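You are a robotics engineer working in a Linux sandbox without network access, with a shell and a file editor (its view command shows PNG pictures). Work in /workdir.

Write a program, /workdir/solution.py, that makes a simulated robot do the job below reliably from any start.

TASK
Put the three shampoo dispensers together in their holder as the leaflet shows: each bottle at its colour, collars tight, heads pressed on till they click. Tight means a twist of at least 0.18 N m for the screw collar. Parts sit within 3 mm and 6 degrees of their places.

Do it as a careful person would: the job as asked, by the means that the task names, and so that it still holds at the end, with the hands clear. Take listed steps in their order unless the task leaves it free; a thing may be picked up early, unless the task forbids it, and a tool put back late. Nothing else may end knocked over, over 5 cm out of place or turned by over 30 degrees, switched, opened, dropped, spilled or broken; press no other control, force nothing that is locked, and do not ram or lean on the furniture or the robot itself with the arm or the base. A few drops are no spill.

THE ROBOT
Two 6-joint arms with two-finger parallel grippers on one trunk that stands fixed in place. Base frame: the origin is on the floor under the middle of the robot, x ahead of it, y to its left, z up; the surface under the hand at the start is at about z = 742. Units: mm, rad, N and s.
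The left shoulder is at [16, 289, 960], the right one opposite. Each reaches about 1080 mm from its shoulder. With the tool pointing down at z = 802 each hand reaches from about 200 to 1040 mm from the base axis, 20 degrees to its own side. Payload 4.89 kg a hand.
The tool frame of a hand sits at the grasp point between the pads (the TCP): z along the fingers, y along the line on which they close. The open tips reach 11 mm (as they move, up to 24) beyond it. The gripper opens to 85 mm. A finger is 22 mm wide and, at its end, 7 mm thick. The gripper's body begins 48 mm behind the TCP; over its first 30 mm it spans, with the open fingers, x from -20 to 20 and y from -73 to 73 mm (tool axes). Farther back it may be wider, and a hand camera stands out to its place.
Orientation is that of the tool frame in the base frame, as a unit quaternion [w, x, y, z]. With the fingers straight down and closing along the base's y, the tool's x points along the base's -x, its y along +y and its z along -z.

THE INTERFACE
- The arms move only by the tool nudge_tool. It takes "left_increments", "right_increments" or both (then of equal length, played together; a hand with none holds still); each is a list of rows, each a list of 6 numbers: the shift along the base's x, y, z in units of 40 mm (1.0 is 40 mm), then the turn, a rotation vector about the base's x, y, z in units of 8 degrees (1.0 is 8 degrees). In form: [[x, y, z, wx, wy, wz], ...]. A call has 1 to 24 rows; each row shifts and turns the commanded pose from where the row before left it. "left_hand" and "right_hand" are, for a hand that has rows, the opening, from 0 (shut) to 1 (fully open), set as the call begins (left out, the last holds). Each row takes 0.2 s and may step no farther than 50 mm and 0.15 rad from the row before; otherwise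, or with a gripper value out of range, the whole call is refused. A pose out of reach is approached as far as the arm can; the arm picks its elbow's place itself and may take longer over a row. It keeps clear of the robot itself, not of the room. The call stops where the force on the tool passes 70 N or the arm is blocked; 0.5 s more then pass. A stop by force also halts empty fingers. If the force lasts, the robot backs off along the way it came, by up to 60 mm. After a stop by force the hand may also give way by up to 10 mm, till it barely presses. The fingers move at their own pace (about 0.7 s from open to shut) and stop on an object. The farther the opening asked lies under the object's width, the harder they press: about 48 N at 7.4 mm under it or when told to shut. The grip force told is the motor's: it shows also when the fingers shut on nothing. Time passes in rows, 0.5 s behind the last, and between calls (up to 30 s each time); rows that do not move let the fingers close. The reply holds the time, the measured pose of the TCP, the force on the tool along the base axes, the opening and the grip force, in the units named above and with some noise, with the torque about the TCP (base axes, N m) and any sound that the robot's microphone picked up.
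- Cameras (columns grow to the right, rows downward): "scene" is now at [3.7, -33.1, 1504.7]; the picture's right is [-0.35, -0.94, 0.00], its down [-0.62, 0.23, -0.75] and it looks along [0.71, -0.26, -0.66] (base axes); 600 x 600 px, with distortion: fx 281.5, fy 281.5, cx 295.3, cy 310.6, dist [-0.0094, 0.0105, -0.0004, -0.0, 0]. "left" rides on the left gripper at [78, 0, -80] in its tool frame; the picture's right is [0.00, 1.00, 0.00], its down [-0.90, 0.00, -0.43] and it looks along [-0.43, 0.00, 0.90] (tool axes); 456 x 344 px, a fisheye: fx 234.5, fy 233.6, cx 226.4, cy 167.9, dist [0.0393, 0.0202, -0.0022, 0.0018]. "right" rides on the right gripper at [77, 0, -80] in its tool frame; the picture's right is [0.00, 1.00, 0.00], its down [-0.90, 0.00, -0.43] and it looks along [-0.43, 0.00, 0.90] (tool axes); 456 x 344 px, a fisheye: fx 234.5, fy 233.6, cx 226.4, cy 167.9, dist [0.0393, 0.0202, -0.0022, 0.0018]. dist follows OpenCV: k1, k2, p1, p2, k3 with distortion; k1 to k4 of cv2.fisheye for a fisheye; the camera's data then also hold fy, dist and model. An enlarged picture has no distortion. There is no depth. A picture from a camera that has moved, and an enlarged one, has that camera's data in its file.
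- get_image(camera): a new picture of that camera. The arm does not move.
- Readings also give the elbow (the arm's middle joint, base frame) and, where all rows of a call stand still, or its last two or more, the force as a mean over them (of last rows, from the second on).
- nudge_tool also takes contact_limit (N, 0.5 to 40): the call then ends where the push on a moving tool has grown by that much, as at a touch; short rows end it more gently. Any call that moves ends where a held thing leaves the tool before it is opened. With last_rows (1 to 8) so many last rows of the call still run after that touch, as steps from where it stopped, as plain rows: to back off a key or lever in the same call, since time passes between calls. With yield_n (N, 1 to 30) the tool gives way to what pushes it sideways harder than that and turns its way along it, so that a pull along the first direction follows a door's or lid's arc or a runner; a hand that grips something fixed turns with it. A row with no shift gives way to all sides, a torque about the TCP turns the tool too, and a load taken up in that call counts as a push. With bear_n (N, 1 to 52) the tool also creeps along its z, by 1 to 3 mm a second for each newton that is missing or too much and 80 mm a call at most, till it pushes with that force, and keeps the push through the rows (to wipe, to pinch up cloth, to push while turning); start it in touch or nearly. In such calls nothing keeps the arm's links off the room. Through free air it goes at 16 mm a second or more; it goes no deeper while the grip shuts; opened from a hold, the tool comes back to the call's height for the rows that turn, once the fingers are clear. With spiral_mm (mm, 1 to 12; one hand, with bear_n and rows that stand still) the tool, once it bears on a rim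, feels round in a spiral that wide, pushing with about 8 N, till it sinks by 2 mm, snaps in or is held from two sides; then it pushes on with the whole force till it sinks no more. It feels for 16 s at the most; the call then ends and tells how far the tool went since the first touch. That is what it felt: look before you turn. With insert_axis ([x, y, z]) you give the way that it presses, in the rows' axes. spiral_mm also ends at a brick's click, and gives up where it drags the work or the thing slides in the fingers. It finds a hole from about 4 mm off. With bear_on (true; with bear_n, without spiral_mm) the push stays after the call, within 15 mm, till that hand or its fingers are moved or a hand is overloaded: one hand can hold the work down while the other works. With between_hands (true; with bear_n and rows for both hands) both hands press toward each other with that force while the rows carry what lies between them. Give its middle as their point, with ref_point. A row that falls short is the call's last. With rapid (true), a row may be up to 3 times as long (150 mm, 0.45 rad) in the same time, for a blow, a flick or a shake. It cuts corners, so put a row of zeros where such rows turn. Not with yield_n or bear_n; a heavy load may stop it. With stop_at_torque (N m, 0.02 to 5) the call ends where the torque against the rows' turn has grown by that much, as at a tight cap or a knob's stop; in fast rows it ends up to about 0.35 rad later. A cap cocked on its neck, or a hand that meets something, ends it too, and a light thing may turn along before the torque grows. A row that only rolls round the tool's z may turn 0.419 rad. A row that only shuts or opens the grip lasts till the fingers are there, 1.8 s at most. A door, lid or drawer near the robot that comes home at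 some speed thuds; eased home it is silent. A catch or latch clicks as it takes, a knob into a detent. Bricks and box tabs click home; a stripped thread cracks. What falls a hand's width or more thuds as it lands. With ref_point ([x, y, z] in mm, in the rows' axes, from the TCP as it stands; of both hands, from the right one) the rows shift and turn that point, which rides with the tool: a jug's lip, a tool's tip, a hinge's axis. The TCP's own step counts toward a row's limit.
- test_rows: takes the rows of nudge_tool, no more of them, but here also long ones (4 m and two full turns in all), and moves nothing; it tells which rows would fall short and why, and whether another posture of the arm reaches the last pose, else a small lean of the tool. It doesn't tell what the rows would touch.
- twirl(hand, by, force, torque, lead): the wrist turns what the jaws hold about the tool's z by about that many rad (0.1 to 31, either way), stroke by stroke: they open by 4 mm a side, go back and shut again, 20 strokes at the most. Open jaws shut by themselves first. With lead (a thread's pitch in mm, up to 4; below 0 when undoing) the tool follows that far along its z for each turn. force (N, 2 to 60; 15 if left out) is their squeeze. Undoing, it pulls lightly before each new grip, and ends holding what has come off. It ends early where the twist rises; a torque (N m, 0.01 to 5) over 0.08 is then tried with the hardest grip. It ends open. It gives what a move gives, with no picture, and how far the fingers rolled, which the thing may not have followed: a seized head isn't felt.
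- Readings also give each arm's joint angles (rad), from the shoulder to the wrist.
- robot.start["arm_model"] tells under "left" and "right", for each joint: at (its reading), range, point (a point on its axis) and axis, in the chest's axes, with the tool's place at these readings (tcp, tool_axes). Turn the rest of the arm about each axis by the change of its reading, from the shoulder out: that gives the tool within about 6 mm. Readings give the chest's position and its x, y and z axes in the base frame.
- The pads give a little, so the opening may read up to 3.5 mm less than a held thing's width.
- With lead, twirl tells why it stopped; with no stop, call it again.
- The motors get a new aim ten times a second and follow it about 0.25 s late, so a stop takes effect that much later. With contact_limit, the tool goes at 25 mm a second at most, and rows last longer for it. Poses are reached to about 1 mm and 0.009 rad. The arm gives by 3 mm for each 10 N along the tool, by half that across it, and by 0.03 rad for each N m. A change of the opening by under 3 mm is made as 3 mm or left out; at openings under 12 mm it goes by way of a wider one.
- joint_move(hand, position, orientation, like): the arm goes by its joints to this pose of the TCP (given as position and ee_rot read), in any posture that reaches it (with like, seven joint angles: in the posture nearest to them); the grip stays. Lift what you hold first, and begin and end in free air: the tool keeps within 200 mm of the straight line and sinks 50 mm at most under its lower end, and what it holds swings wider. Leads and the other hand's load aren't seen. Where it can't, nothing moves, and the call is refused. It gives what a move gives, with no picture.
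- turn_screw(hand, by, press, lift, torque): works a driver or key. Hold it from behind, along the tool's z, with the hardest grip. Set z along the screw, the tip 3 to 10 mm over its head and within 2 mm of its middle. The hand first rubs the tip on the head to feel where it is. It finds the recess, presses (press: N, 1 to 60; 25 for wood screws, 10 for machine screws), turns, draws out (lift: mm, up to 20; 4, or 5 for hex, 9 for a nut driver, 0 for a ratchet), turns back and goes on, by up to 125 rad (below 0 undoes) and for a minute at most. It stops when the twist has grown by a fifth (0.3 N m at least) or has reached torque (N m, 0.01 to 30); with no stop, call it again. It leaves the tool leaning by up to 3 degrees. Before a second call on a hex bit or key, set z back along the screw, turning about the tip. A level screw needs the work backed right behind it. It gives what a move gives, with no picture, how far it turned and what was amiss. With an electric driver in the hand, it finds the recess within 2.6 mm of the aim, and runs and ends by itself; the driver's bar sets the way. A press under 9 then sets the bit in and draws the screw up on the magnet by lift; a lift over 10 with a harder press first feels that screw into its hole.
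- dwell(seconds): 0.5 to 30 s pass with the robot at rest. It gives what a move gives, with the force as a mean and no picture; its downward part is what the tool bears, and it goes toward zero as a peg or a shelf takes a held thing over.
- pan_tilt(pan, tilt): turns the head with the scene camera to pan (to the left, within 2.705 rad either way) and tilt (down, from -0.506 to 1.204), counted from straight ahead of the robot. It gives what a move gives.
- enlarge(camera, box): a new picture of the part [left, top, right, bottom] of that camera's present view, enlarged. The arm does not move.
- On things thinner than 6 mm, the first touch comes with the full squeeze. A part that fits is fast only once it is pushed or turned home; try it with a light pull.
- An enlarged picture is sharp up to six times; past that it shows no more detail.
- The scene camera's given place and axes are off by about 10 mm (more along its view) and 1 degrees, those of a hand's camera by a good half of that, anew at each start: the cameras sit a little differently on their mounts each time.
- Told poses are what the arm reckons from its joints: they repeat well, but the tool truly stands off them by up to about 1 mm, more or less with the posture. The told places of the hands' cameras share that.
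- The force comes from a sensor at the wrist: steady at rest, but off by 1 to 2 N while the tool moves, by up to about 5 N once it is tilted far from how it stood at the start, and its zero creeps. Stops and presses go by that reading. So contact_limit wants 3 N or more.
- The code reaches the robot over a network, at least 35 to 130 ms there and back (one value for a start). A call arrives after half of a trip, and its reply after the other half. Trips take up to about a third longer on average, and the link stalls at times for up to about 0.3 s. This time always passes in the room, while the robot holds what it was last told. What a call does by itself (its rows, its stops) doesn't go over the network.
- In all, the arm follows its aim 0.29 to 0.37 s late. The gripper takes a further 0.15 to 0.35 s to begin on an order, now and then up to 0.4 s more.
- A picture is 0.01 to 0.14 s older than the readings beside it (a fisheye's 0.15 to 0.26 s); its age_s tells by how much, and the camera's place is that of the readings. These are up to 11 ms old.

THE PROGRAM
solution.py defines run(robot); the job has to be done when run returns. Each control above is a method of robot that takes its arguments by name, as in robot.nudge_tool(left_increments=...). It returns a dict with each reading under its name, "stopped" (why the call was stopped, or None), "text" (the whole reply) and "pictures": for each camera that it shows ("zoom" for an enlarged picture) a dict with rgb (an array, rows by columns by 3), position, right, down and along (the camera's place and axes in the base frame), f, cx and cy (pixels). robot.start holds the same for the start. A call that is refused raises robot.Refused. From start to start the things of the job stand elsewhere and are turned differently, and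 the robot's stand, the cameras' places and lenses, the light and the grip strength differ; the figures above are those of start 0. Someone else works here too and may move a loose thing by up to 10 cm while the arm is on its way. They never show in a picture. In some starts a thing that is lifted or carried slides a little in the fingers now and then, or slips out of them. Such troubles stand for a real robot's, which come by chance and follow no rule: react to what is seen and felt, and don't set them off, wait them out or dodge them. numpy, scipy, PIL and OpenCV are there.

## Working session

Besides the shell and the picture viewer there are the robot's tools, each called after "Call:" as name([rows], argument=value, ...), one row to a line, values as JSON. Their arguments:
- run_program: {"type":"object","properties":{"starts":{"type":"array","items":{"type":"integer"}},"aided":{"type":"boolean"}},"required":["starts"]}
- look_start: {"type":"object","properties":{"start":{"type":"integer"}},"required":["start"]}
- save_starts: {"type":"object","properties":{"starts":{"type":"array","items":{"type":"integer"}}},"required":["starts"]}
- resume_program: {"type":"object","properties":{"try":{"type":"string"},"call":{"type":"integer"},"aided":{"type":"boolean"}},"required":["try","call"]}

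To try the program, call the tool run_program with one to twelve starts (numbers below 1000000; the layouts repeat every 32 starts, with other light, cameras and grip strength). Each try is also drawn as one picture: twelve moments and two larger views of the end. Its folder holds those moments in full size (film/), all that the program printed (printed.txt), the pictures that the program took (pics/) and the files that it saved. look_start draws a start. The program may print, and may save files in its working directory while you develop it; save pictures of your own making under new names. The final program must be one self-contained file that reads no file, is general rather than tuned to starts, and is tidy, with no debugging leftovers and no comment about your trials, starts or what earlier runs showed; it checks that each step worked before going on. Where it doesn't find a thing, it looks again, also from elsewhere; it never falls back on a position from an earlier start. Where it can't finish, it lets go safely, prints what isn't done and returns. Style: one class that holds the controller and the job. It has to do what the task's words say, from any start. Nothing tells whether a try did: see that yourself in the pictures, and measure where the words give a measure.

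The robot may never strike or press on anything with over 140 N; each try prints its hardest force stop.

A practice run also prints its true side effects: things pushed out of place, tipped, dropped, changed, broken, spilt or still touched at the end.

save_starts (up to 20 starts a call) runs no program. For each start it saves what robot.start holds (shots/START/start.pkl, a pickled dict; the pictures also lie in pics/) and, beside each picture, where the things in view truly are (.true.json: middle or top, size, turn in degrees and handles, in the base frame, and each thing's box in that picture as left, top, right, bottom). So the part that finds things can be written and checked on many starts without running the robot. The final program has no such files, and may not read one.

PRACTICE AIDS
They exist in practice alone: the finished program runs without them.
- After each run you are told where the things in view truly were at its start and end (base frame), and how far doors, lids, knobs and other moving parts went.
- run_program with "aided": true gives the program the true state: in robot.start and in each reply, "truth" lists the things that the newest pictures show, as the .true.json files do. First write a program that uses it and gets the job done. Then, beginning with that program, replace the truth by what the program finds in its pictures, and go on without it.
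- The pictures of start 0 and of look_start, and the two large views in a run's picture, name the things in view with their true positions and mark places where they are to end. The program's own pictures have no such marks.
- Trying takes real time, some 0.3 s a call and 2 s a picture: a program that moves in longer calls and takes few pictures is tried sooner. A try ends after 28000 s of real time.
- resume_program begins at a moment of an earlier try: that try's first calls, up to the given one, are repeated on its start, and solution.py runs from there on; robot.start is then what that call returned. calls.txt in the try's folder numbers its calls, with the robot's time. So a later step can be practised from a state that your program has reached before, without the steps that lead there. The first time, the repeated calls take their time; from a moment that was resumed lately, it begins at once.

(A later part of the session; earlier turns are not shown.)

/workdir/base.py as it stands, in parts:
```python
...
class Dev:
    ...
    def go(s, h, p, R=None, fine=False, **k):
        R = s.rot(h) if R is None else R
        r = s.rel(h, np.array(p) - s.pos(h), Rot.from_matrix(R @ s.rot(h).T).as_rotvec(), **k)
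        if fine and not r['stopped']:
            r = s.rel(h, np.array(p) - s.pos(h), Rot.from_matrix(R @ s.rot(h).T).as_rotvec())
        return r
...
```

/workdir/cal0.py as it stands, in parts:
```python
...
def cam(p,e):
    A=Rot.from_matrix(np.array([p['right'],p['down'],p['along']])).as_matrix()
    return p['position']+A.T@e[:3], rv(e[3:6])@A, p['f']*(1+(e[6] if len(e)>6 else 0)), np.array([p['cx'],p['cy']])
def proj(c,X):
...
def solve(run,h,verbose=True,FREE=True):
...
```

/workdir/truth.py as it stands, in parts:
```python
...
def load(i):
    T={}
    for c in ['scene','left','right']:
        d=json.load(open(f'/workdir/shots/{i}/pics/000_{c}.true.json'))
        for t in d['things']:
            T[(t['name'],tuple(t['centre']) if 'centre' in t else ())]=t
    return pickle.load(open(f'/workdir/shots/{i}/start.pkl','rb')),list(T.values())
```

View /workdir/v/m.png

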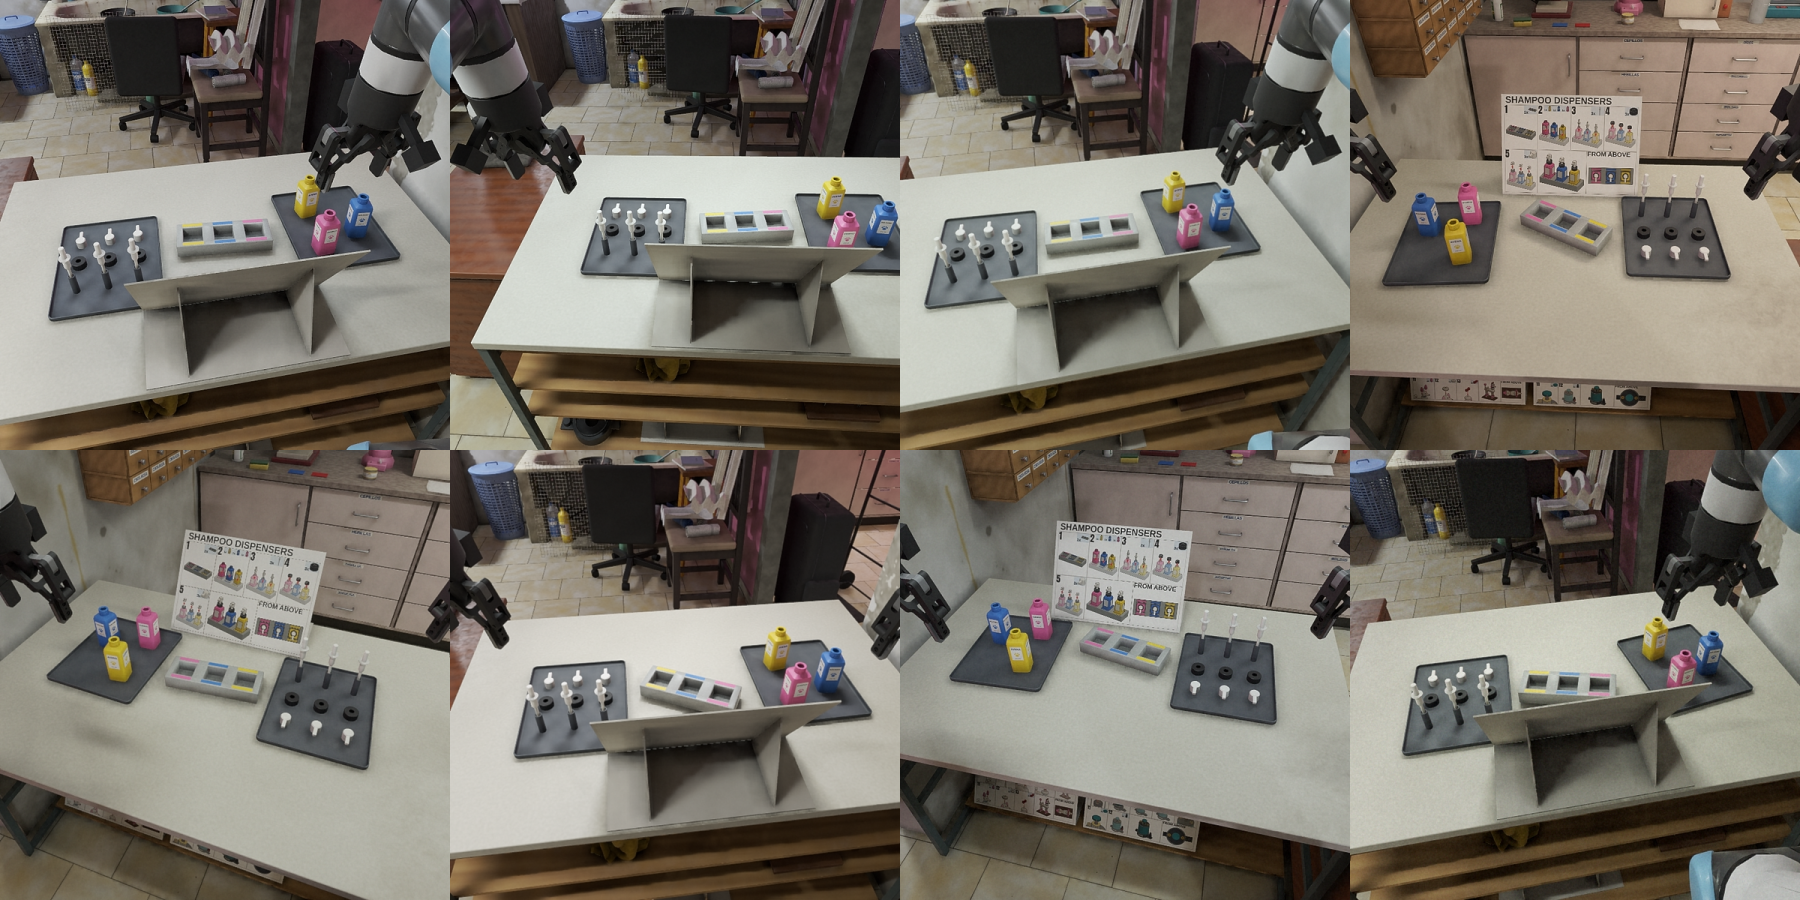

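View /workdir/v/m1.png

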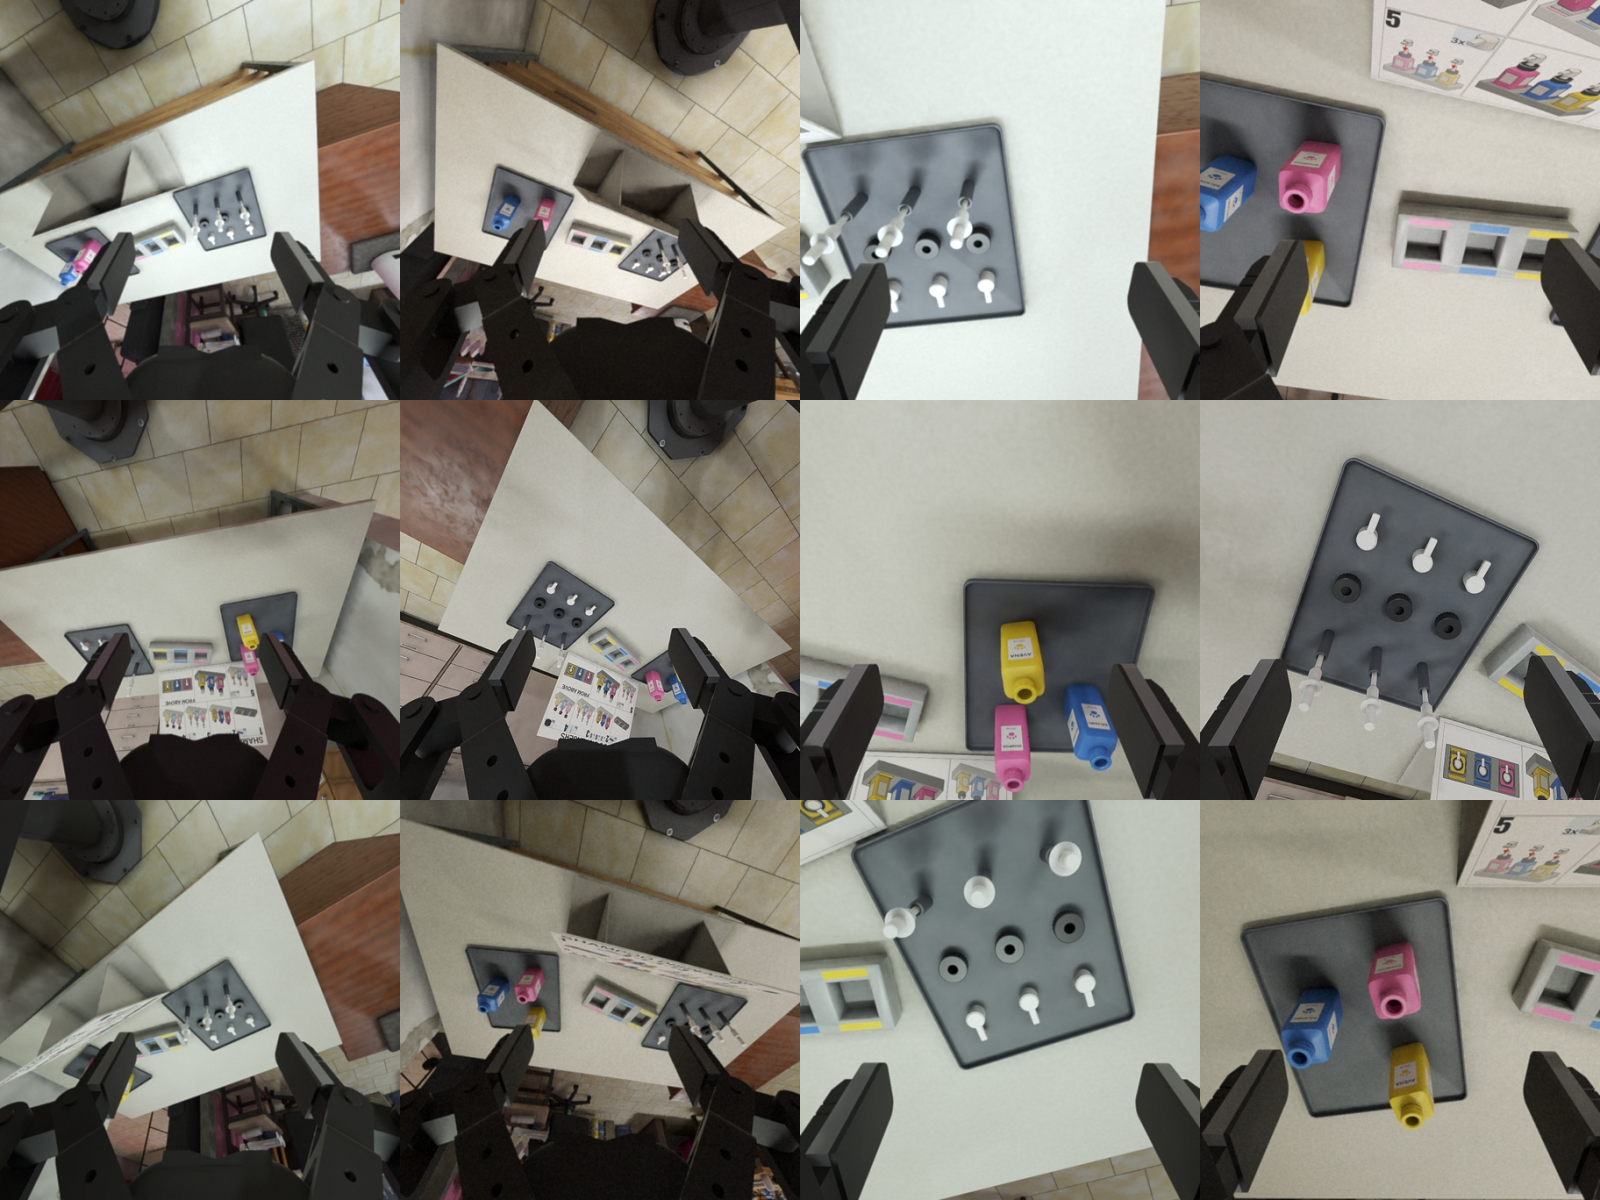

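```bash
mkdir -p /workdir/src && cd /workdir/src && cat > a_head.py <<'E'
"""Puts three shampoo dispensers together in their holder: bottles, pumps, collars, heads.

Every thing is modelled as a few convex pieces. Their edges are searched for and fitted in the
pictures, and the same pieces tell what hides what and where the arms must not go.
Lengths are in mm, angles in degrees unless noted, and poses are 4 x 4 matrices in the base frame.
"""
from itertools import product
from types import SimpleNamespace as Record

import cv2
import numpy as np
from numpy.linalg import inv, norm
from scipy.spatial import ConvexHull
from scipy.spatial.transform import Rotation


def pose(shift=(0, 0, 0), turn=(0, 0, 0)):
    """The pose with this position and this rotation vector."""
    matrix = np.eye(4)
    matrix[:3, :3] = cv2.Rodrigues(np.radians(turn))[0]
    matrix[:3, 3] = shift
    return matrix


def raised(height):
    return pose((0, 0, height))


def spun(angle):
    return pose(turn=(0, 0, angle))


def placed(frame, points):
    """Points given in a frame (or in a stack of frames), as seen from outside it."""
    return points @ frame[..., :3, :3].swapaxes(-1, -2) + frame[..., None, :3, 3]


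def unit(vectors):
    return vectors / (norm(vectors, axis=-1, keepdims=True) + 1e-9)


def grid(half, step):
    """Level offsets that cover a square, the nearest first."""
    line = np.arange(-np.ceil(half / step - 0.5), half / step + 0.5) * step
    points = np.stack(np.meshgrid(line, line, 0.0), -1).reshape(-1, 3)
    return points[np.argsort(norm(points, axis=1), kind="stable")]


def loft(*sections):
    """Corners of a solid through sections (z, radius) or (z, corner radius, half x, half y)."""
    angles = np.radians(np.arange(3.75, 360, 7.5))
    circle = np.c_[np.cos(angles), np.sin(angles)]
    rings = [(circle * r + np.sign(circle) * (np.array(half or r) - r), z) for z, r, *half in sections]
    return np.unique(np.vstack([np.insert(ring, 2, z, axis=1) for ring, z in rings]), axis=0)


def block(xs, ys, zs):
    return np.array(list(product(xs, ys, zs)), float)


def ring(radius, z, facing=1):
    """A circle drawn on a face that looks up or down."""
    angles = np.radians(np.arange(0, 360, 7.5))
    return np.c_[radius * np.cos(angles), radius * np.sin(angles), 0 * angles + z], (0, 0, facing)


def patch(frame, half_x, half_y):
    """A rectangle drawn in the xy plane of a frame."""
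    return placed(frame, block((-half_x, half_x), (-half_y, half_y), [0])[[0, 1, 3, 2]]), frame[:3, 2]


def model(pieces, marks=(), step=3, **facts):
    """A shape: the planes and bounds of its pieces, and points along its edges with the faces that meet there."""
    planes, bounds, edges = [], [], []
    for corners in pieces:
        hull = ConvexHull(corners)
        planes.append(np.unique(hull.equations.round(4), axis=0))
        bounds.append((corners.min(0), corners.max(0)))
        for face, (triangle, beside) in enumerate(zip(hull.simplices, hull.neighbors)):
            for k, other in enumerate(beside):
                normals = hull.equations[[face, other], :3]
                if other > face and normals[0] @ normals[1] < 0.9999:
                    edges.append((*corners[np.delete(triangle, k)], *normals))
    for line, normal in marks:
        edges += [(a, b, normal, normal) for a, b in zip(line, np.roll(line, 1, axis=0))]
    samples = []
    for a, b, first, second in edges:
        count = int(np.ceil(norm(b - a) / step))
        samples += [(a + (b - a) * (i + 0.5) / count, (b - a) / count, first, second) for i in range(count)]
    corners = np.vstack(pieces)
    middle = np.array([0, 0, corners[:, 2].max() / 2])
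    return Record(planes=planes, bounds=bounds, samples=np.array(samples), corners=corners, middle=middle,
                  radius=norm(corners - middle, axis=1).max(), step=step, **facts)


E
cat > b_shapes.py <<'E'
D = dict(p_tube=3.5, p_z1=77, p_z2=84, p_body=7.5, p_z3=112, p_z4=114, p_fl=13, p_stem=6, p_z5=143, p_top=5,
         c_r0=17.8, c_r1=18, c_z=17, c_top=17, c_bore=6.75,
         h_r0=12.5, h_r=12.5, h_z=20.5, h_top=10.8, h_x=33.5, h_y=4.5, h_z0=10, h_z1=19, h_c=1.5,
         b_a=25, b_r=6, b_z1=98, b_z2=107, b_neck=13.8, b_z3=123, b_top=12.8, b_m=9.7, b_bore=8.2, b_z4=122.5, b_lw=16, b_l0=20, b_l1=68,
         k_l=27, k_y=36, k_w=5, t_r=10, t_w=5, t_a=130, t_b=160,
         l_y0=-93, l_y1=0, l_fx=126, l_fz=200, l_fy=90, s_r=8.5, s_h=55)
try: D.update(__import__('json').load(open('/workdir/dims.json')))
except OSError: pass
HUES = {"pink": 332, "blue": 212, "yellow": 49}
PITCH = 82
POCKETS = {"pink": -PITCH, "blue": 0, "yellow": PITCH}
def make(kind):
    d = Record(**D)
    if kind == 'pump': return model([loft((0, d.p_tube), (d.p_z1, d.p_tube)), loft((d.p_z1, d.p_tube), (d.p_z2, d.p_body), (d.p_z3, d.p_body)), loft((d.p_z3, d.p_fl), (d.p_z4, d.p_fl)), loft((d.p_z4, d.p_stem), (d.p_z5, d.p_stem), (144, d.p_top))], spots=[((0, 0, z), None) for z in (95, 130)], period=0)
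    if kind == 'collar': return model([loft((0, d.c_r0), (d.c_z, d.c_r1), (18, d.c_top))], [ring(d.c_bore, 18)], spots=[((0, 0, 9), None)], period=0)
    if kind == 'head':
        a = d.h_x / 2; c = d.h_c
        return model([loft((0, d.h_r0), (d.h_z, d.h_r), (22, d.h_top)), loft(*[(z + s * c * (1 - np.cos(t)), c * np.sin(t), a - c + c * np.sin(t), d.h_y - c + c * np.sin(t)) for z, s in ((d.h_z0, 1), (d.h_z1, -1)) for t in (0.26, 0.785, 1.31)]) + (a, 0, 0)], spots=[((0, 0, 14), None), ((26, 0, 15), None)], period=360)
    if kind == 'bottle': return model([loft((0, d.b_r, d.b_a, d.b_a), (d.b_z1, d.b_r, d.b_a, d.b_a), (d.b_z2, d.b_neck)), loft((d.b_z2, d.b_neck), (d.b_z3, d.b_neck), (124, d.b_top))],
        [ring(d.b_m, 124), ring(d.b_bore, d.b_z4)] + [patch(spun(a) @ pose((0, -d.b_a - .2, (d.b_l0 + d.b_l1) / 2), (90, 0, 0)), d.b_lw, (d.b_l1 - d.b_l0) / 2) for a in range(0, 360, 90)], step=4, spots=[((x, y, 98), None) for x in (-15, 15) for y in (-15, 15)], period=90)
    if kind == 'holder': return model([loft((0, 5, 125, 45), (36, 5, 125, 45), (38, 4.5, 124.5, 44.5), (39.5, 3, 123, 43), (40, 1, 121, 41))], [patch(pose((x, y, 40.3)), d.k_l, d.k_w) for x in POCKETS.values() for y in (-d.k_y, d.k_y)], step=5, spots=[((x, y, 40), c) for c, x in POCKETS.items() for y in (-36, 36)], period=360)
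    if kind == 'tray': return model([block((-d.t_a, d.t_a), (s * d.t_b, s * (d.t_b - d.t_w)), (0, 14)) for s in (-1, 1)] + [block((s * d.t_a, s * (d.t_a - d.t_w)), (-d.t_b, d.t_b), (0, 14)) for s in (-1, 1)], step=14, spots=[((x, y, 4), None) for x in (-110, 110) for y in (-140, 140)], period=180)
    if kind == 'leaflet':
        y = d.l_y0 + (d.l_y1 - d.l_y0) * d.l_fz / 265
        return model([np.r_[block((-210, 210), (d.l_y0, d.l_y0 + 3), [3]), block((-210, 210), (d.l_y1, d.l_y1 + 3), [265])]] + [np.r_[block((x - 1.5, x + 1.5), (d.l_y0 + 3, d.l_fy), [3]), block((x - 1.5, x + 1.5), [y + 3], [d.l_fz])] for x in (-d.l_fx, d.l_fx)] + [block((-210, 210), (-96.5, 96.5), (0, 3))], step=14, spots=[], period=360)
    if kind == 'socket': return model([loft((0, d.s_r), (d.s_h, d.s_r))], spots=[], period=0)
SHAPES = {k: make(k) for k in 'pump collar head bottle holder tray leaflet socket'.split()}
FINGER = model([block((-11.5, 11.5), (-0.5, 8), (-38, 1)), np.r_[block((-12, 12), (0, 14), [-20]), block((-20, 20), (-12, 30), [-62])]])


E
cat > d_vision.py <<'E'
    # ---------------------------------------------------------------- reading pictures

    def make_view(self, camera, picture, tool=None, opening=0):
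        """An enlarged picture with its camera, its edge field and the fingers that stand in it."""
        told = pose(picture["position"])
        told[:3, :3] = Rotation.from_matrix(np.c_[picture["right"], picture["down"], picture["along"]]).as_matrix()
        rgb = cv2.GaussianBlur(np.asarray(picture["rgb"], np.float32), (0, 0), 0.9)
        dx, dy = (cv2.Scharr(rgb, cv2.CV_32F, k, 1 - k, scale=1 / 32) for k in (1, 0))
        field = np.dstack([(dx * dx - dy * dy).sum(2), (2 * dx * dy).sum(2), (dx * dx + dy * dy).sum(2)])
        fingers = [] if tool is None else [
            Record(shape=FINGER, pose=tool @ spun(a) @ pose((0, opening / 2, self.tip(opening)))) for a in (0, 180)]
        return Record(camera=camera, told=told, f=picture["f"], centre=np.array([picture["cx"], picture["cy"]]),
                      size=np.array(rgb.shape[1::-1]), hsv=cv2.cvtColor(cv2.blur(rgb, (3, 3)), cv2.COLOR_RGB2HSV),
                      field=field, grain=12 * np.percentile(field[..., 2], 20) + 0.5, fingers=fingers)

    def eye(self, view):
        return view.told @ self.mount_error[view.camera]

    def project(self, view, points):
        eye = self.eye(view).astype(np.float32)
        local = (points.astype(np.float32) - eye[:3, 3]) @ eye[:3, :3]
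        return local[..., :2] / np.maximum(local[..., 2:], 1) * np.float32(view.f) + view.centre.astype(np.float32)

    def sample(self, view, image, points):
        """The values of an image where a table of points appears."""
        return cv2.remap(image, self.project(view, points), None, cv2.INTER_LINEAR)

    @staticmethod
    def in_sight(points, eye, things):
        """Which points can be seen from the eye past these things."""
        free = np.ones(len(points), bool)
        for thing in things:
            local = placed(inv(thing.pose), np.vstack([points, eye]))
            starts, rays = local[:-1], local[-1] - local[:-1]
            near = norm(np.cross(starts - thing.shape.middle, unit(rays)), axis=1) < thing.shape.radius
            for planes in thing.shape.planes if near.any() else ():
                slope = rays[near] @ planes[:, :3].T + 1e-9
                cut = -(starts[near] @ planes[:, :3].T + planes[:, 3] + 0.3) / slope
                enter, leave = np.where(slope < 0, cut, 0).max(1), np.where(slope > 0, cut, 1).min(1)
                free[near] &= np.maximum(enter, 0) >= leave
        return free

    def outline(self, thing, eye):
        """Points and pieces of line along the edges that a thing turns to the eye."""
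        points, lines, first, second = (thing.shape.samples @ thing.pose[:3, :3].T).swapaxes(0, 1)
        points = points + thing.pose[:3, 3]
        front, back = (((eye - points) * normal).sum(1) > 0 for normal in (first, second))
        bend = (first * second).sum(1)
        drawn = bend > 0.9999
        keep = (front != back) | front & (drawn | (bend < 0.8))
        keep[keep] = self.in_sight((points + 2 * first * drawn[:, None])[keep], eye, [thing])
        return points[keep], lines[keep]

    def seen_edges(self, things, view):
        """The edges of things in a view: points, the way across each, their lengths, and the share in sight."""
        eye = self.eye(view)[:3, 3]
        points, lines = (np.vstack(part) for part in zip(*(self.outline(thing, eye) for thing in things)))
        across = np.cross(lines, unit(points - eye))
        pixels = self.project(view, points)
        seen = ((pixels > 3) & (pixels < view.size - 4)).all(1)
        seen &= self.in_sight(points, eye, self.known() + view.fingers)
        length = norm(across, axis=1)
        return points[seen], unit(across[seen]), length[seen], length[seen].sum() / length.sum()

    def edge_weights(self, view, points, across):
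        """What to multiply the edge field by to get the strength of edges that run as these do."""
        along = np.cross(across, unit(points - self.eye(view)[:3, 3]))
        x, y = unit(self.project(view, points + along) - self.project(view, points)).T
        return np.c_[y * y - x * x, -2 * x * y]

    def match(self, view, points, across, blur):
        """How far across each model edge the picture has an edge, and how sure that is."""
        pixel = norm(points.mean(0) - self.eye(view)[:3, 3]) / view.f
        blur = max(blur, 0.9 * pixel, 0.2)
        offsets = np.arange(-3 * blur, 3.01 * blur, 3 * blur / np.ceil(4 * blur / pixel))
        field = self.sample(view, view.field, points[:, None] + offsets[:, None] * across[:, None])
        power = np.maximum((field[..., :2] * self.edge_weights(view, points, across)[:, None]).sum(2), 0)
        before, at, after = power[:, :-2], power[:, 1:-1], power[:, 2:]
        peak = (at > before) & (at >= after)
        where = offsets[1:-1] + peak * (offsets[1] - offsets[0]) * (after - before) / (4 * at - 2 * before - 2 * after + 1e-6)
        weight = peak * at ** 2 / (at ** 2 + view.grain ** 2) * np.exp(-0.5 * (where / blur) ** 2)
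        return (weight * where).sum(1) / (weight.sum(1) + 1e-9), weight.max(1), blur

    def fit(self, things, views, spread, blur, axes=None, mount=None):
        """Moves things as one body till their edges lie on those of the views; returns the share that do.

        spread: how far off the pose may be (three shifts, three turns), in the base's or the given axes.
        blur: how far from its place an edge is looked for at first.
        mount: the like of spread for the place of the views' camera, which is then fitted too.
        """
        frame = np.eye(4) if axes is None else axes.copy()
        frame[:3, 3] = self.middle(things[0])
        starts, camera = [thing.pose for thing in things], views[0].camera
        first_error = self.mount_error[camera]
        prior = np.diag(np.maximum(np.r_[spread, mount or (0,) * 6], 1e-4) ** -2.0)
        change = np.zeros(12)
        for blur in np.r_[np.geomspace(blur, 0.2, int(4 * np.log(blur / 0.2)) + 1), 0.2, 0.2]:
            normal, gradient, found, total = prior.copy(), -prior @ change, 0, 1e-9
            for view in views:
                points, across, length, share = self.seen_edges(things, view)
                if share < 0.15:
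                    continue
                offset, sure, width = self.match(view, points, across, blur)
                eye = self.eye(view)
                rows = np.c_[across @ frame[:3, :3],
                             np.radians(np.cross(points - self.middle(things[0]), across)) @ frame[:3, :3],
                             -across @ eye[:3, :3], -np.radians(np.cross(points - eye[:3, 3], across)) @ eye[:3, :3]]
                weighted = rows.T * (60 * sure * length / length.sum() / width ** 2)
                normal += weighted @ rows
                gradient += weighted @ offset
                found, total = found + sure @ length, total + length.sum()
            change += np.linalg.solve(normal, gradient)
            for thing, start in zip(things, starts):
                thing.pose = frame @ pose(change[:3], change[3:6]) @ inv(frame) @ start
            if mount:
                self.mount_error[camera] = first_error @ pose(change[6:9], change[9:])
        return found / total

    def colour_share(self, thing, view, shifts=np.zeros((1, 3))):
        """The share of a thing's spots that show its colours, for each shift of the thing."""
        if not thing.shape.spots:
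            return np.ones(len(shifts))
        spots, colours = zip(*thing.shape.spots)
        values = self.sample(view, view.hsv, placed(thing.pose, np.array(spots))[:, None] + shifts)
        good = []
        for colour, (hue, saturation, value) in zip(colours, values.swapaxes(1, 2)):
            colour = colour or thing.colour
            if colour in HUES:
                good.append((abs((hue - HUES[colour] + 180) % 360 - 180) < 24) & (saturation > 0.25))
            else:
                good.append((value > 60) & (saturation < 0.35) if colour == "white" else value * saturation < 40)
        return np.mean(good, axis=0)

    def candidates(self, thing, view, centre, half, rests):
        """Poses round a centre, resting in one of the given ways, whose outlines the view bears out best."""
        shape, eye = thing.shape, self.eye(view)[:3, 3]
        distance = norm(centre - eye)
        field = cv2.GaussianBlur(view.field, (0, 0), max(0.3 * shape.step * view.f / distance, 0.6))
        field = field[..., :2] / (field[..., 2:] + view.grain)
        tile = 2 * half / (2 * np.ceil(half / (0.35 * distance) - 0.5) + 1)
        shifts, found = grid(tile / 2, shape.step), []
        for corner, (rest, period) in product(centre + grid(half - 1, tile), rests):
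            for yaw in np.linspace(0, period, int(np.radians(period) * shape.radius / shape.step / 2.2) + 1, False):
                probe = Record(shape=shape, colour=thing.colour, pose=pose(corner, (0, 0, yaw)) @ rest)
                tried = shifts[self.colour_share(probe, view, shifts) > 0.6]
                if not len(tried):
                    continue
                points, lines = self.outline(probe, eye)
                across = np.cross(lines, unit(points - eye))
                run = np.cumsum(norm(across, axis=1))
                chosen = np.searchsorted(run, (np.arange(60) + 0.5) / 60 * run[-1])
                weights = self.edge_weights(view, points[chosen], unit(across[chosen]))
                values = self.sample(view, field, np.float32(points[chosen]) + np.float32(tried[:, None]))
                scores = values.reshape(len(tried), -1) @ weights.ravel() / 60
                found += [(scores[k], tried[k], probe.pose) for k in np.argsort(-scores)[:60] if scores[k] > 0.2]
        best = []
        for score, shift, start in sorted(found, key=lambda entry: -entry[0]):
            trial = pose(shift) @ start
            close = [other for other in best if norm(placed(trial - other, shape.middle)) < 2.5 * shape.step]
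            if len(close) < 2 and all(norm((trial - other)[:3, :3]) > 0.6 for other in close):
                best.append(trial)
                yield trial

E
cat > /workdir/vt.py <<'E'
import pickle,sys,time,json
src=lambda n:open(f'/workdir/src/{n}.py').read()
exec(src('a_head')+src('b_shapes')+'''class V:
    def __init__(self):
        self.mount_error={c:np.eye(4) for c in('left','right','scene')}; self.things=[]
    def known(self): return list(self.things)
    @staticmethod
    def tip(g): return 11+np.sqrt(57.15**2-(g-5)**2/4)-43 if 0 else np.sqrt(57.15**2-(g/2-5)**2)-32
    @staticmethod
    def middle(t): return placed(t.pose,t.shape.middle)[0]
'''+src('d_vision'))
def mkview(v,o):
    T=pose(o['pos']);T[:3,:3]=o['R']
    w=v.make_view(o['hand'],o['pic'],None if o['hand']=='scene' else T,o['w']); w.rgb=o['pic']['rgb']; return w
def thing(t):
    n=t['name']
    kind={'bottle holder':'holder','dip pump':'pump','screw collar':'collar','pump head':'head','bottle tray':'tray','pump tray':'tray','dispenser leaflet':'leaflet'}.get(n,'bottle' if n.endswith('pump bottle') else None)
    if not kind: return None
    T=pose([*t['centre'][:2],t['foot_top_z'][0]],(0,0,t['yaw']))
    if kind=='head': T=T@spun(-90)@pose((-10.5,0,0))
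    return Record(kind=kind,shape=SHAPES[kind],pose=T,colour=n.split()[0] if kind=='bottle' else 'white' if kind in('pump','head','leaflet') else 'black')
def draw(v,w,things,k=2):
    im=cv2.resize(w.rgb[:,:,::-1],None,fx=k,fy=k,interpolation=cv2.INTER_CUBIC)
    for t in things:
        P,A,L,sh=v.seen_edges([t],w)
        if not len(P): continue
        off,sure,_=v.match(w,P,A,0.2)
        for u,s in zip((v.project(w,P)+.5)*k-.5,sure): cv2.circle(im,(int(u[0]*16),int(u[1]*16)),16,(0,255,0) if s>.5 else (0,0,255),-1,cv2.LINE_AA,4)
    return im
def mont(ims,cols,name='v/m.png'):
    ims=list(ims)
    while len(ims)%cols: ims.append(ims[0]*0)
    cv2.imwrite(name,np.vstack([np.hstack(ims[i:i+cols]) for i in range(0,len(ims),cols)]))
E
cd /workdir && cat > t.py <<'E'
from vt import *
np.set_printoptions(precision=2,suppress=True,linewidth=200)
E=pickle.load(open('cal.pkl','rb'))
print(V.tip(85),V.tip(36),V.tip(0))
for s in(16,19,9):
    out,T=pickle.load(open(f'runs/011_start{s}/data.pkl','rb'))
    v=V(); v.things=[x for x in map(thing,T) if x]
    H=[t for t in v.things if t.kind=='holder'][0]; H0=H.pose
    for h in('left','right'):
        W=[mkview(v,o) for o in out if o['tag']=='holder' and o['hand']==h]
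        t=time.time()
        for n in (1,2,3,4,5,10):
            sc=v.fit([H],W[:n],(10,10,10,0,0,5),5,mount=(4,4,8,.6,.6,.6))
        M=v.mount_error[h]
        print(s,h,round(sc,2),M[:3,3],Rotation.from_matrix(M[:3,:3]).as_rotvec(degrees=True),E[s,h][:3],-np.degrees(E[s,h][3:]),(H.pose-H0)[:3,3],round(time.time()-t,1))
mont([draw(v,w,[H],1) for w in W[:8]],4)
E
python t.py
```

```text
11.126239112633044 23.65179691618232 24.93085718659082
16 left 0.77 [-3.99 -0.09 -2.52] [-0.01  0.28 -0.36] [-3.53 -0.46 -3.08] [-0.09  0.18 -0.31] [-0.08 -0.52  0.73] 1.4
16 right 0.49 [-1.27 -3.7  12.51] [ 0.13 -0.56 -0.13] [-1.54  4.84 11.48] [-0.13 -0.46 -0.02] [-5.21 -3.   -8.39] 1.3
19 left 0.8 [ 1.95  0.07 -0.05] [-0.34 -0.21  0.01] [ 2.45 -0.21 -0.34] [-0.41 -0.34  0.13] [0.63 0.87 0.35] 1.3
19 right 0.82 [-2.26 -1.08  5.78] [-0.38  0.06 -0.3 ] [-2.43 -1.45  5.54] [-0.46  0.08 -0.25] [-0.03  0.38  0.16] 1.3
9 left 0.77 [0.45 0.28 1.91] [0.6  0.11 0.1 ] [0.81 0.08 1.57] [0.54 0.03 0.18] [ 0.52 -0.77  0.05] 1.3
9 right 0.79 [4.61 5.73 1.57] [ 0.29 -0.24  1.09] [3.81 5.42 1.18] [ 0.21 -0.05  0.91] [ 0.79 -0.12 -0.01] 1.3
```

View /workdir/v/m.png

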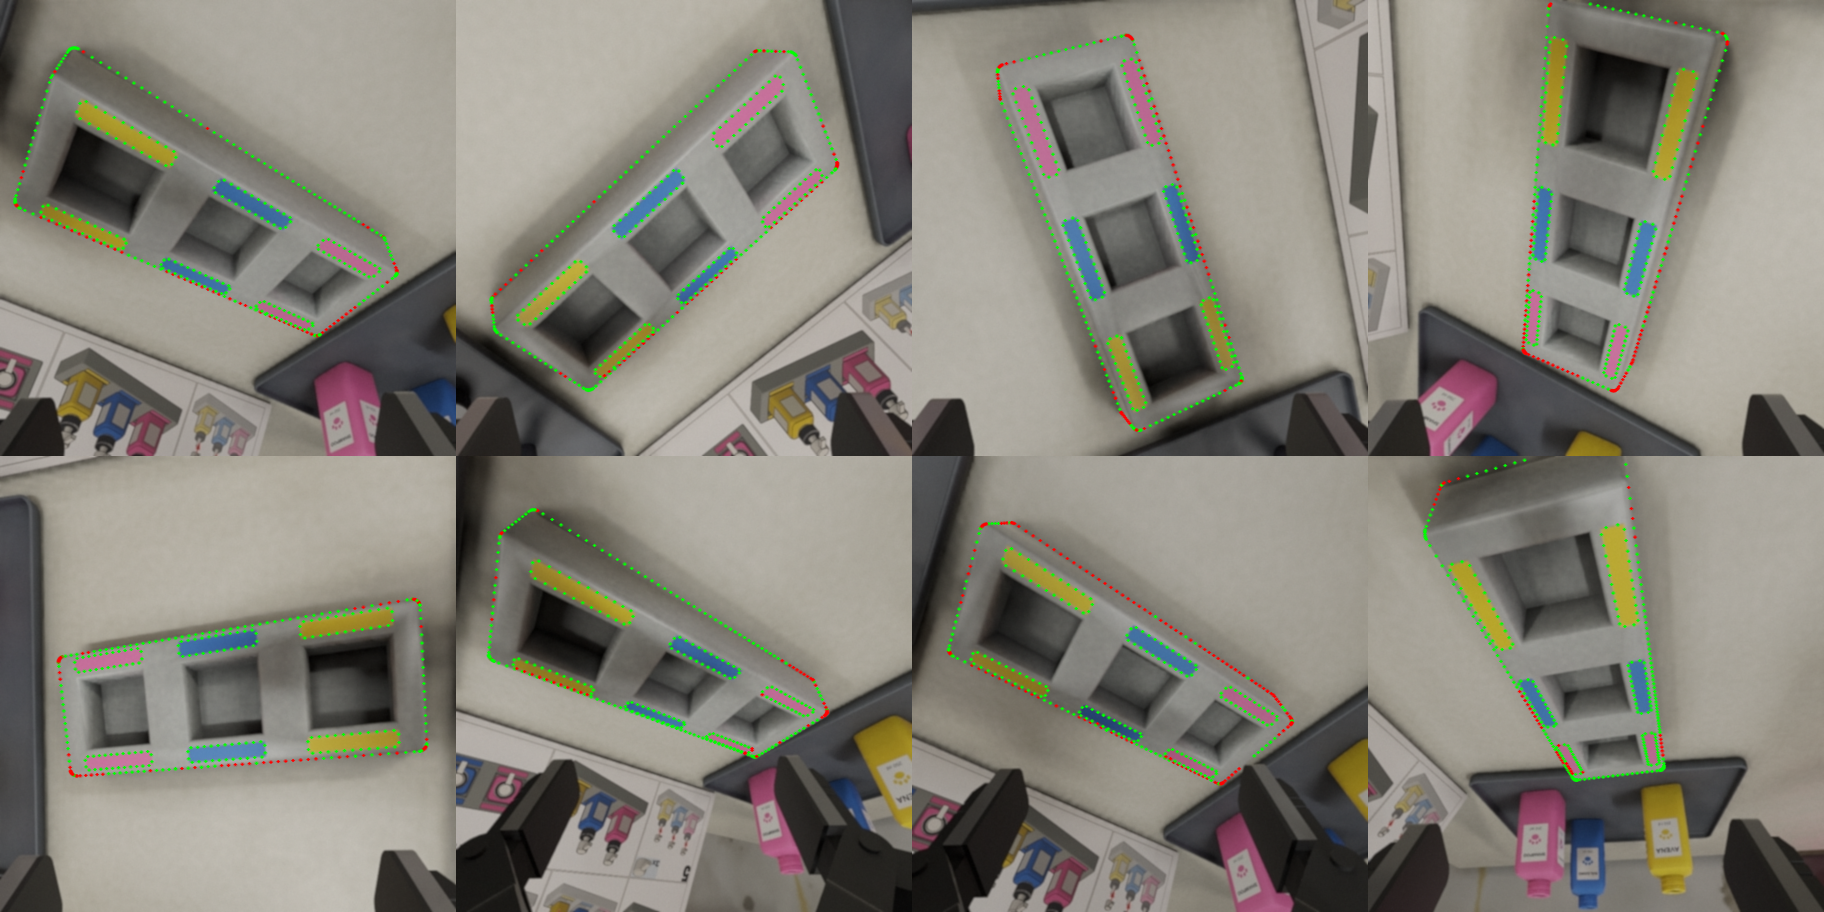

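```bash
cd /workdir && python - <<'E'
import re
p='src/a_head.py';s=open(p).read()
s=s.replace("def model(pieces, marks=(), step=3, **facts):","def model(pieces, marks=(), step=3, crisp=True, **facts):").replace("if other > face and normals","if crisp and other > face and normals");open(p,'w').write(s)
p='src/b_shapes.py';s=open(p).read()
s=s.replace("[loft((0, 5, 125, 45), (36, 5, 125, 45), (38, 4.5, 124.5, 44.5), (39.5, 3, 123, 43), (40, 1, 121, 41))]","[block((-125, 125), (-45, 45), (0, 40))]").replace("step=5, spots","step=5, crisp=False, spots");open(p,'w').write(s)
E
cat > dims.py <<'E'
from vt import *
np.set_printoptions(precision=2,suppress=True,linewidth=200)
E=pickle.load(open('cal.pkl','rb'))
kind=sys.argv[1]; tag={'pump':'dip pump','bottle':'yellow pump bottle'}.get(kind,kind)
S=[]
for s in(16,19,9):
    out,T=pickle.load(open(f'runs/011_start{s}/data.pkl','rb'))
    v=V()
    for h in('left','right'): v.mount_error[h]=pose(E[s,h][:3],-np.degrees(E[s,h][3:]))
    O=[o for o in out if o['tag']==tag]
    th=[x for x in map(thing,T) if x and x.kind==kind]
    t=min(th,key=lambda t:norm(t.pose[:2,3]-O[0]['X'][:2])); T0=t.pose
    if kind=='pump': v.things=[Record(shape=SHAPES['socket'],pose=T0)]
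    W=[mkview(v,o) for o in O]
    sc=v.fit([t],W,(2,2,1,.5,.5,2),1.2)
    print(s,'multi',round(sc,2),(t.pose-T0)[:3,3],np.degrees(t.pose[:2,2]))
    for w in W:
        u=Record(**vars(t)); sc=v.fit([u],[w],(1,1,1,.1,.1,.3),.8); S.append((v,w,u,t))
        if len(sys.argv)<3: print('     ',round(sc,2),(u.pose-t.pose)[:3,3]@v.eye(w)[:3,:3], round(w.grain,1))
def score(sh):
    tot=0
    for v,w,u,t in S:
        u.shape=sh; P,A,L,_=v.seen_edges([u],w); off,sure,b=v.match(w,P,A,bl); tot+=sure@L/L.sum()
    return tot/len(S)
for bl in ((.5,.3,.2) if len(sys.argv)>2 else ()):
    for k in sys.argv[2:]:
        x0=D[k]; xs=x0+np.linspace(-1,1,7)*bl*(6 if k in('b_z1','b_z2','b_l0','b_l1','p_z1','p_z2','b_r') else 2); r=[]
        for x in xs: D[k]=x; r.append(score(make(kind)))
        D[k]=float(xs[np.argmax(r)])
    print(bl,round(score(make(kind)),3),{k:round(D[k],2) for k in sys.argv[2:]})
    for v,w,u,t in S: u.pose=t.pose; v.fit([u],[w],(1,1,1,.1,.1,.3),.6)
if len(sys.argv)>2:
    try: old=json.load(open('dims.json'))
    except OSError: old={}
    json.dump({**old,**{k:round(D[k],2) for k in sys.argv[2:]}},open('dims.json','w'))
mont([draw(v,w,[u],1.3) for v,w,u,t in S[:6]],3,f'v/{kind}.png')
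E
for k in collar head pump bottle; do python dims.py $k; done
```

```text
16 multi 0.62 [-0.55 -0.67 -0.03] [-0.7   0.15]
      0.84 [-0.17  0.04 -1.11] 8.4
      0.74 [ 0.06  0.07 -0.69] 8.8
      0.77 [-0.48 -0.11 -1.2 ] 8.4
      0.84 [-0.1  -0.06 -0.99] 8.3
      0.88 [-0.06 -0.11 -1.1 ] 8.5
      0.91 [-0.08 -0.44 -1.84] 8.3
19 multi 0.69 [0.21 0.32 0.28] [-0.58 -0.16]
      0.83 [-0.1   0.22 -1.37] 2.2
      0.81 [-0.01 -0.03 -0.59] 2.5
      0.8 [-0.18 -0.13 -1.21] 2.1
      0.86 [-0.06 -0.19 -1.07] 2.1
      0.89 [ 0.16 -0.18 -1.22] 2.2
      0.93 [-0.02  0.05 -1.67] 2.1
9 multi 0.66 [ 0.16 -0.22  0.34] [-0.74  0.01]
      0.84 [ 0.17 -0.08 -0.95] 2.2
      0.82 [ 0.11 -0.09 -0.71] 2.4
      0.76 [ 0.19 -0.04 -1.1 ] 2.1
      0.85 [ 0.14  0.1  -1.02] 2.2
      0.86 [ 0.11  0.15 -1.54] 1.9
      0.9 [ 0.44  0.1  -1.72] 1.9
16 multi 0.51 [ 0.01 -0.19 -0.4 ] [ 0.2  -0.04]
      0.72 [-0.08  0.15  0.2 ] 8.1
      0.64 [0.03 0.01 0.12] 8.4
      0.55 [-0.21  0.25  0.73] 8.3
      0.72 [-0.12 -0.19  0.12] 8.2
      0.54 [-0.11 -0.2   0.61] 8.5
      0.67 [-0.31 -0.41  0.28] 8.1
19 multi 0.58 [-0.49 -0.2   0.02] [ 0.7  -0.08]
      0.68 [0.03 0.16 0.72] 2.0
      0.66 [-0.18  0.08  0.51] 2.2
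      0.54 [ 0.11 -0.02  0.62] 2.0
      0.69 [0.08 0.23 0.63] 1.9
      0.58 [0.14 0.01 0.87] 2.2
      0.7 [ 0.03 -0.06  0.92] 1.9
9 multi 0.54 [0.47 0.59 0.03] [ 0.64 -0.53]
      0.68 [-0.   -0.08  0.75] 1.9
      0.64 [0.07 0.19 0.19] 2.2
      0.5 [-0.12  0.01  0.56] 2.0
      0.69 [0.01 0.02 0.84] 1.9
      0.58 [-0.03 -0.03  0.76] 2.0
      0.68 [0.38 0.06 0.65] 1.9
16 multi 0.48 [ 1.65 -0.72 -0.34] [-0.58 -0.22]
      0.72 [-0.63  0.07 -0.38] 9.6
      0.67 [ 0.02 -0.01  0.33] 10.7
      0.67 [0.07 0.02 0.38] 11.0
      0.65 [ 0.08 -0.01 -0.36] 11.5
      0.69 [-0.04  0.04 -0.27] 11.9
      0.72 [-0.16  0.06 -0.53] 9.9
      0.66 [-0.72 -0.04 -0.32] 10.1
      0.67 [-0.63 -0.05 -0.38] 10.4
      0.81 [-0.53 -0.28 -0.27] 8.9
      0.82 [-0.61 -0.38 -0.32] 10.2
19 multi 0.69 [-0.06 -0.09  0.36] [-0.1  -0.12]
      0.74 [-0.15  0.07  0.03] 3.1
      0.71 [ 0.09 -0.24  0.16] 3.3
      0.73 [ 0.06 -0.14  0.57] 3.3
      0.72 [ 0.08  0.28 -0.09] 3.3
      0.74 [ 0.03  0.25 -0.04] 3.9
      0.73 [0.07 0.15 0.11] 2.9
      0.72 [-0.04  0.03  0.04] 2.9
      0.73 [-0.07 -0.06  0.15] 3.5
      0.88 [ 0.11  0.04 -0.11] 2.8
      0.87 [ 0.08  0.08 -0.15] 3.2
9 multi 0.58 [-0.04  0.47  0.44] [-0.09 -0.09]
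      0.66 [ 0.01  0.01 -0.18] 2.7
      0.66 [0.03 0.12 0.39] 3.0
      0.67 [-0.06  0.18  0.88] 3.1
      0.7 [ 0.22 -0.21 -0.23] 3.5
      0.67 [ 0.23 -0.19 -0.35] 3.7
      0.66 [-0.11 -0.07 -0.39] 2.7
      0.73 [-0.09  0.16  0.15] 2.9
      0.68 [-0.15  0.22 -0.05] 3.0
      0.83 [ 0.3  -0.21 -0.28] 2.5
      0.84 [ 0.22 -0.17 -0.46] 2.9
16 multi 0.4 [ 1.38 -0.66  0.73] [-0.3  -0.19]
      0.51 [0.06 0.05 1.32] 13.5
      0.49 [0.01 0.25 2.01] 15.8
      0.51 [-0.25  0.16  1.26] 14.7
      0.39 [0.14 0.13 1.51] 13.1
      0.45 [0.06 0.06 0.29] 13.9
      0.5 [ 0.59 -0.02  0.97] 13.4
      0.49 [-0.24  0.04  0.7 ] 14.4
      0.5 [-0.34  0.17  1.46] 13.3
      0.68 [ 0.06 -0.03  1.44] 12.7
      0.67 [ 0.06 -0.01  1.26] 13.1
19 multi 0.39 [1.05 0.09 0.57] [-0.18  0.1 ]
      0.49 [0.2  0.13 1.2 ] 3.6
      0.5 [ 0.19 -0.02  1.13] 4.4
      0.56 [0.47 0.05 1.48] 3.8
      0.39 [0.04 0.13 1.02] 3.5
      0.49 [0.32 0.17 1.53] 3.7
      0.5 [0.25 0.34 1.1 ] 3.3
      0.55 [-0.47  0.16  2.22] 4.3
      0.56 [-0.39  0.11  1.05] 3.8
      0.7 [0.34 0.16 1.92] 3.2
      0.71 [0.35 0.24 1.82] 3.2
9 multi 0.4 [0.6  0.13 0.33] [-0.17 -0.08]
      0.49 [ 0.36 -0.01  1.24] 10.4
      0.52 [-0.17  0.24  1.51] 11.7
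      0.53 [-0.4   0.14  1.61] 11.5
      0.53 [0.44 0.19 1.77] 10.6
      0.54 [0.33 0.1  1.14] 11.4
      0.49 [0.2  0.07 1.31] 10.4
      0.41 [-0.04  0.    1.31] 12.9
      0.47 [-0.3   0.    0.94] 12.0
      0.72 [0.22 0.06 1.83] 10.1
      0.71 [0.18 0.19 1.73] 10.9
```

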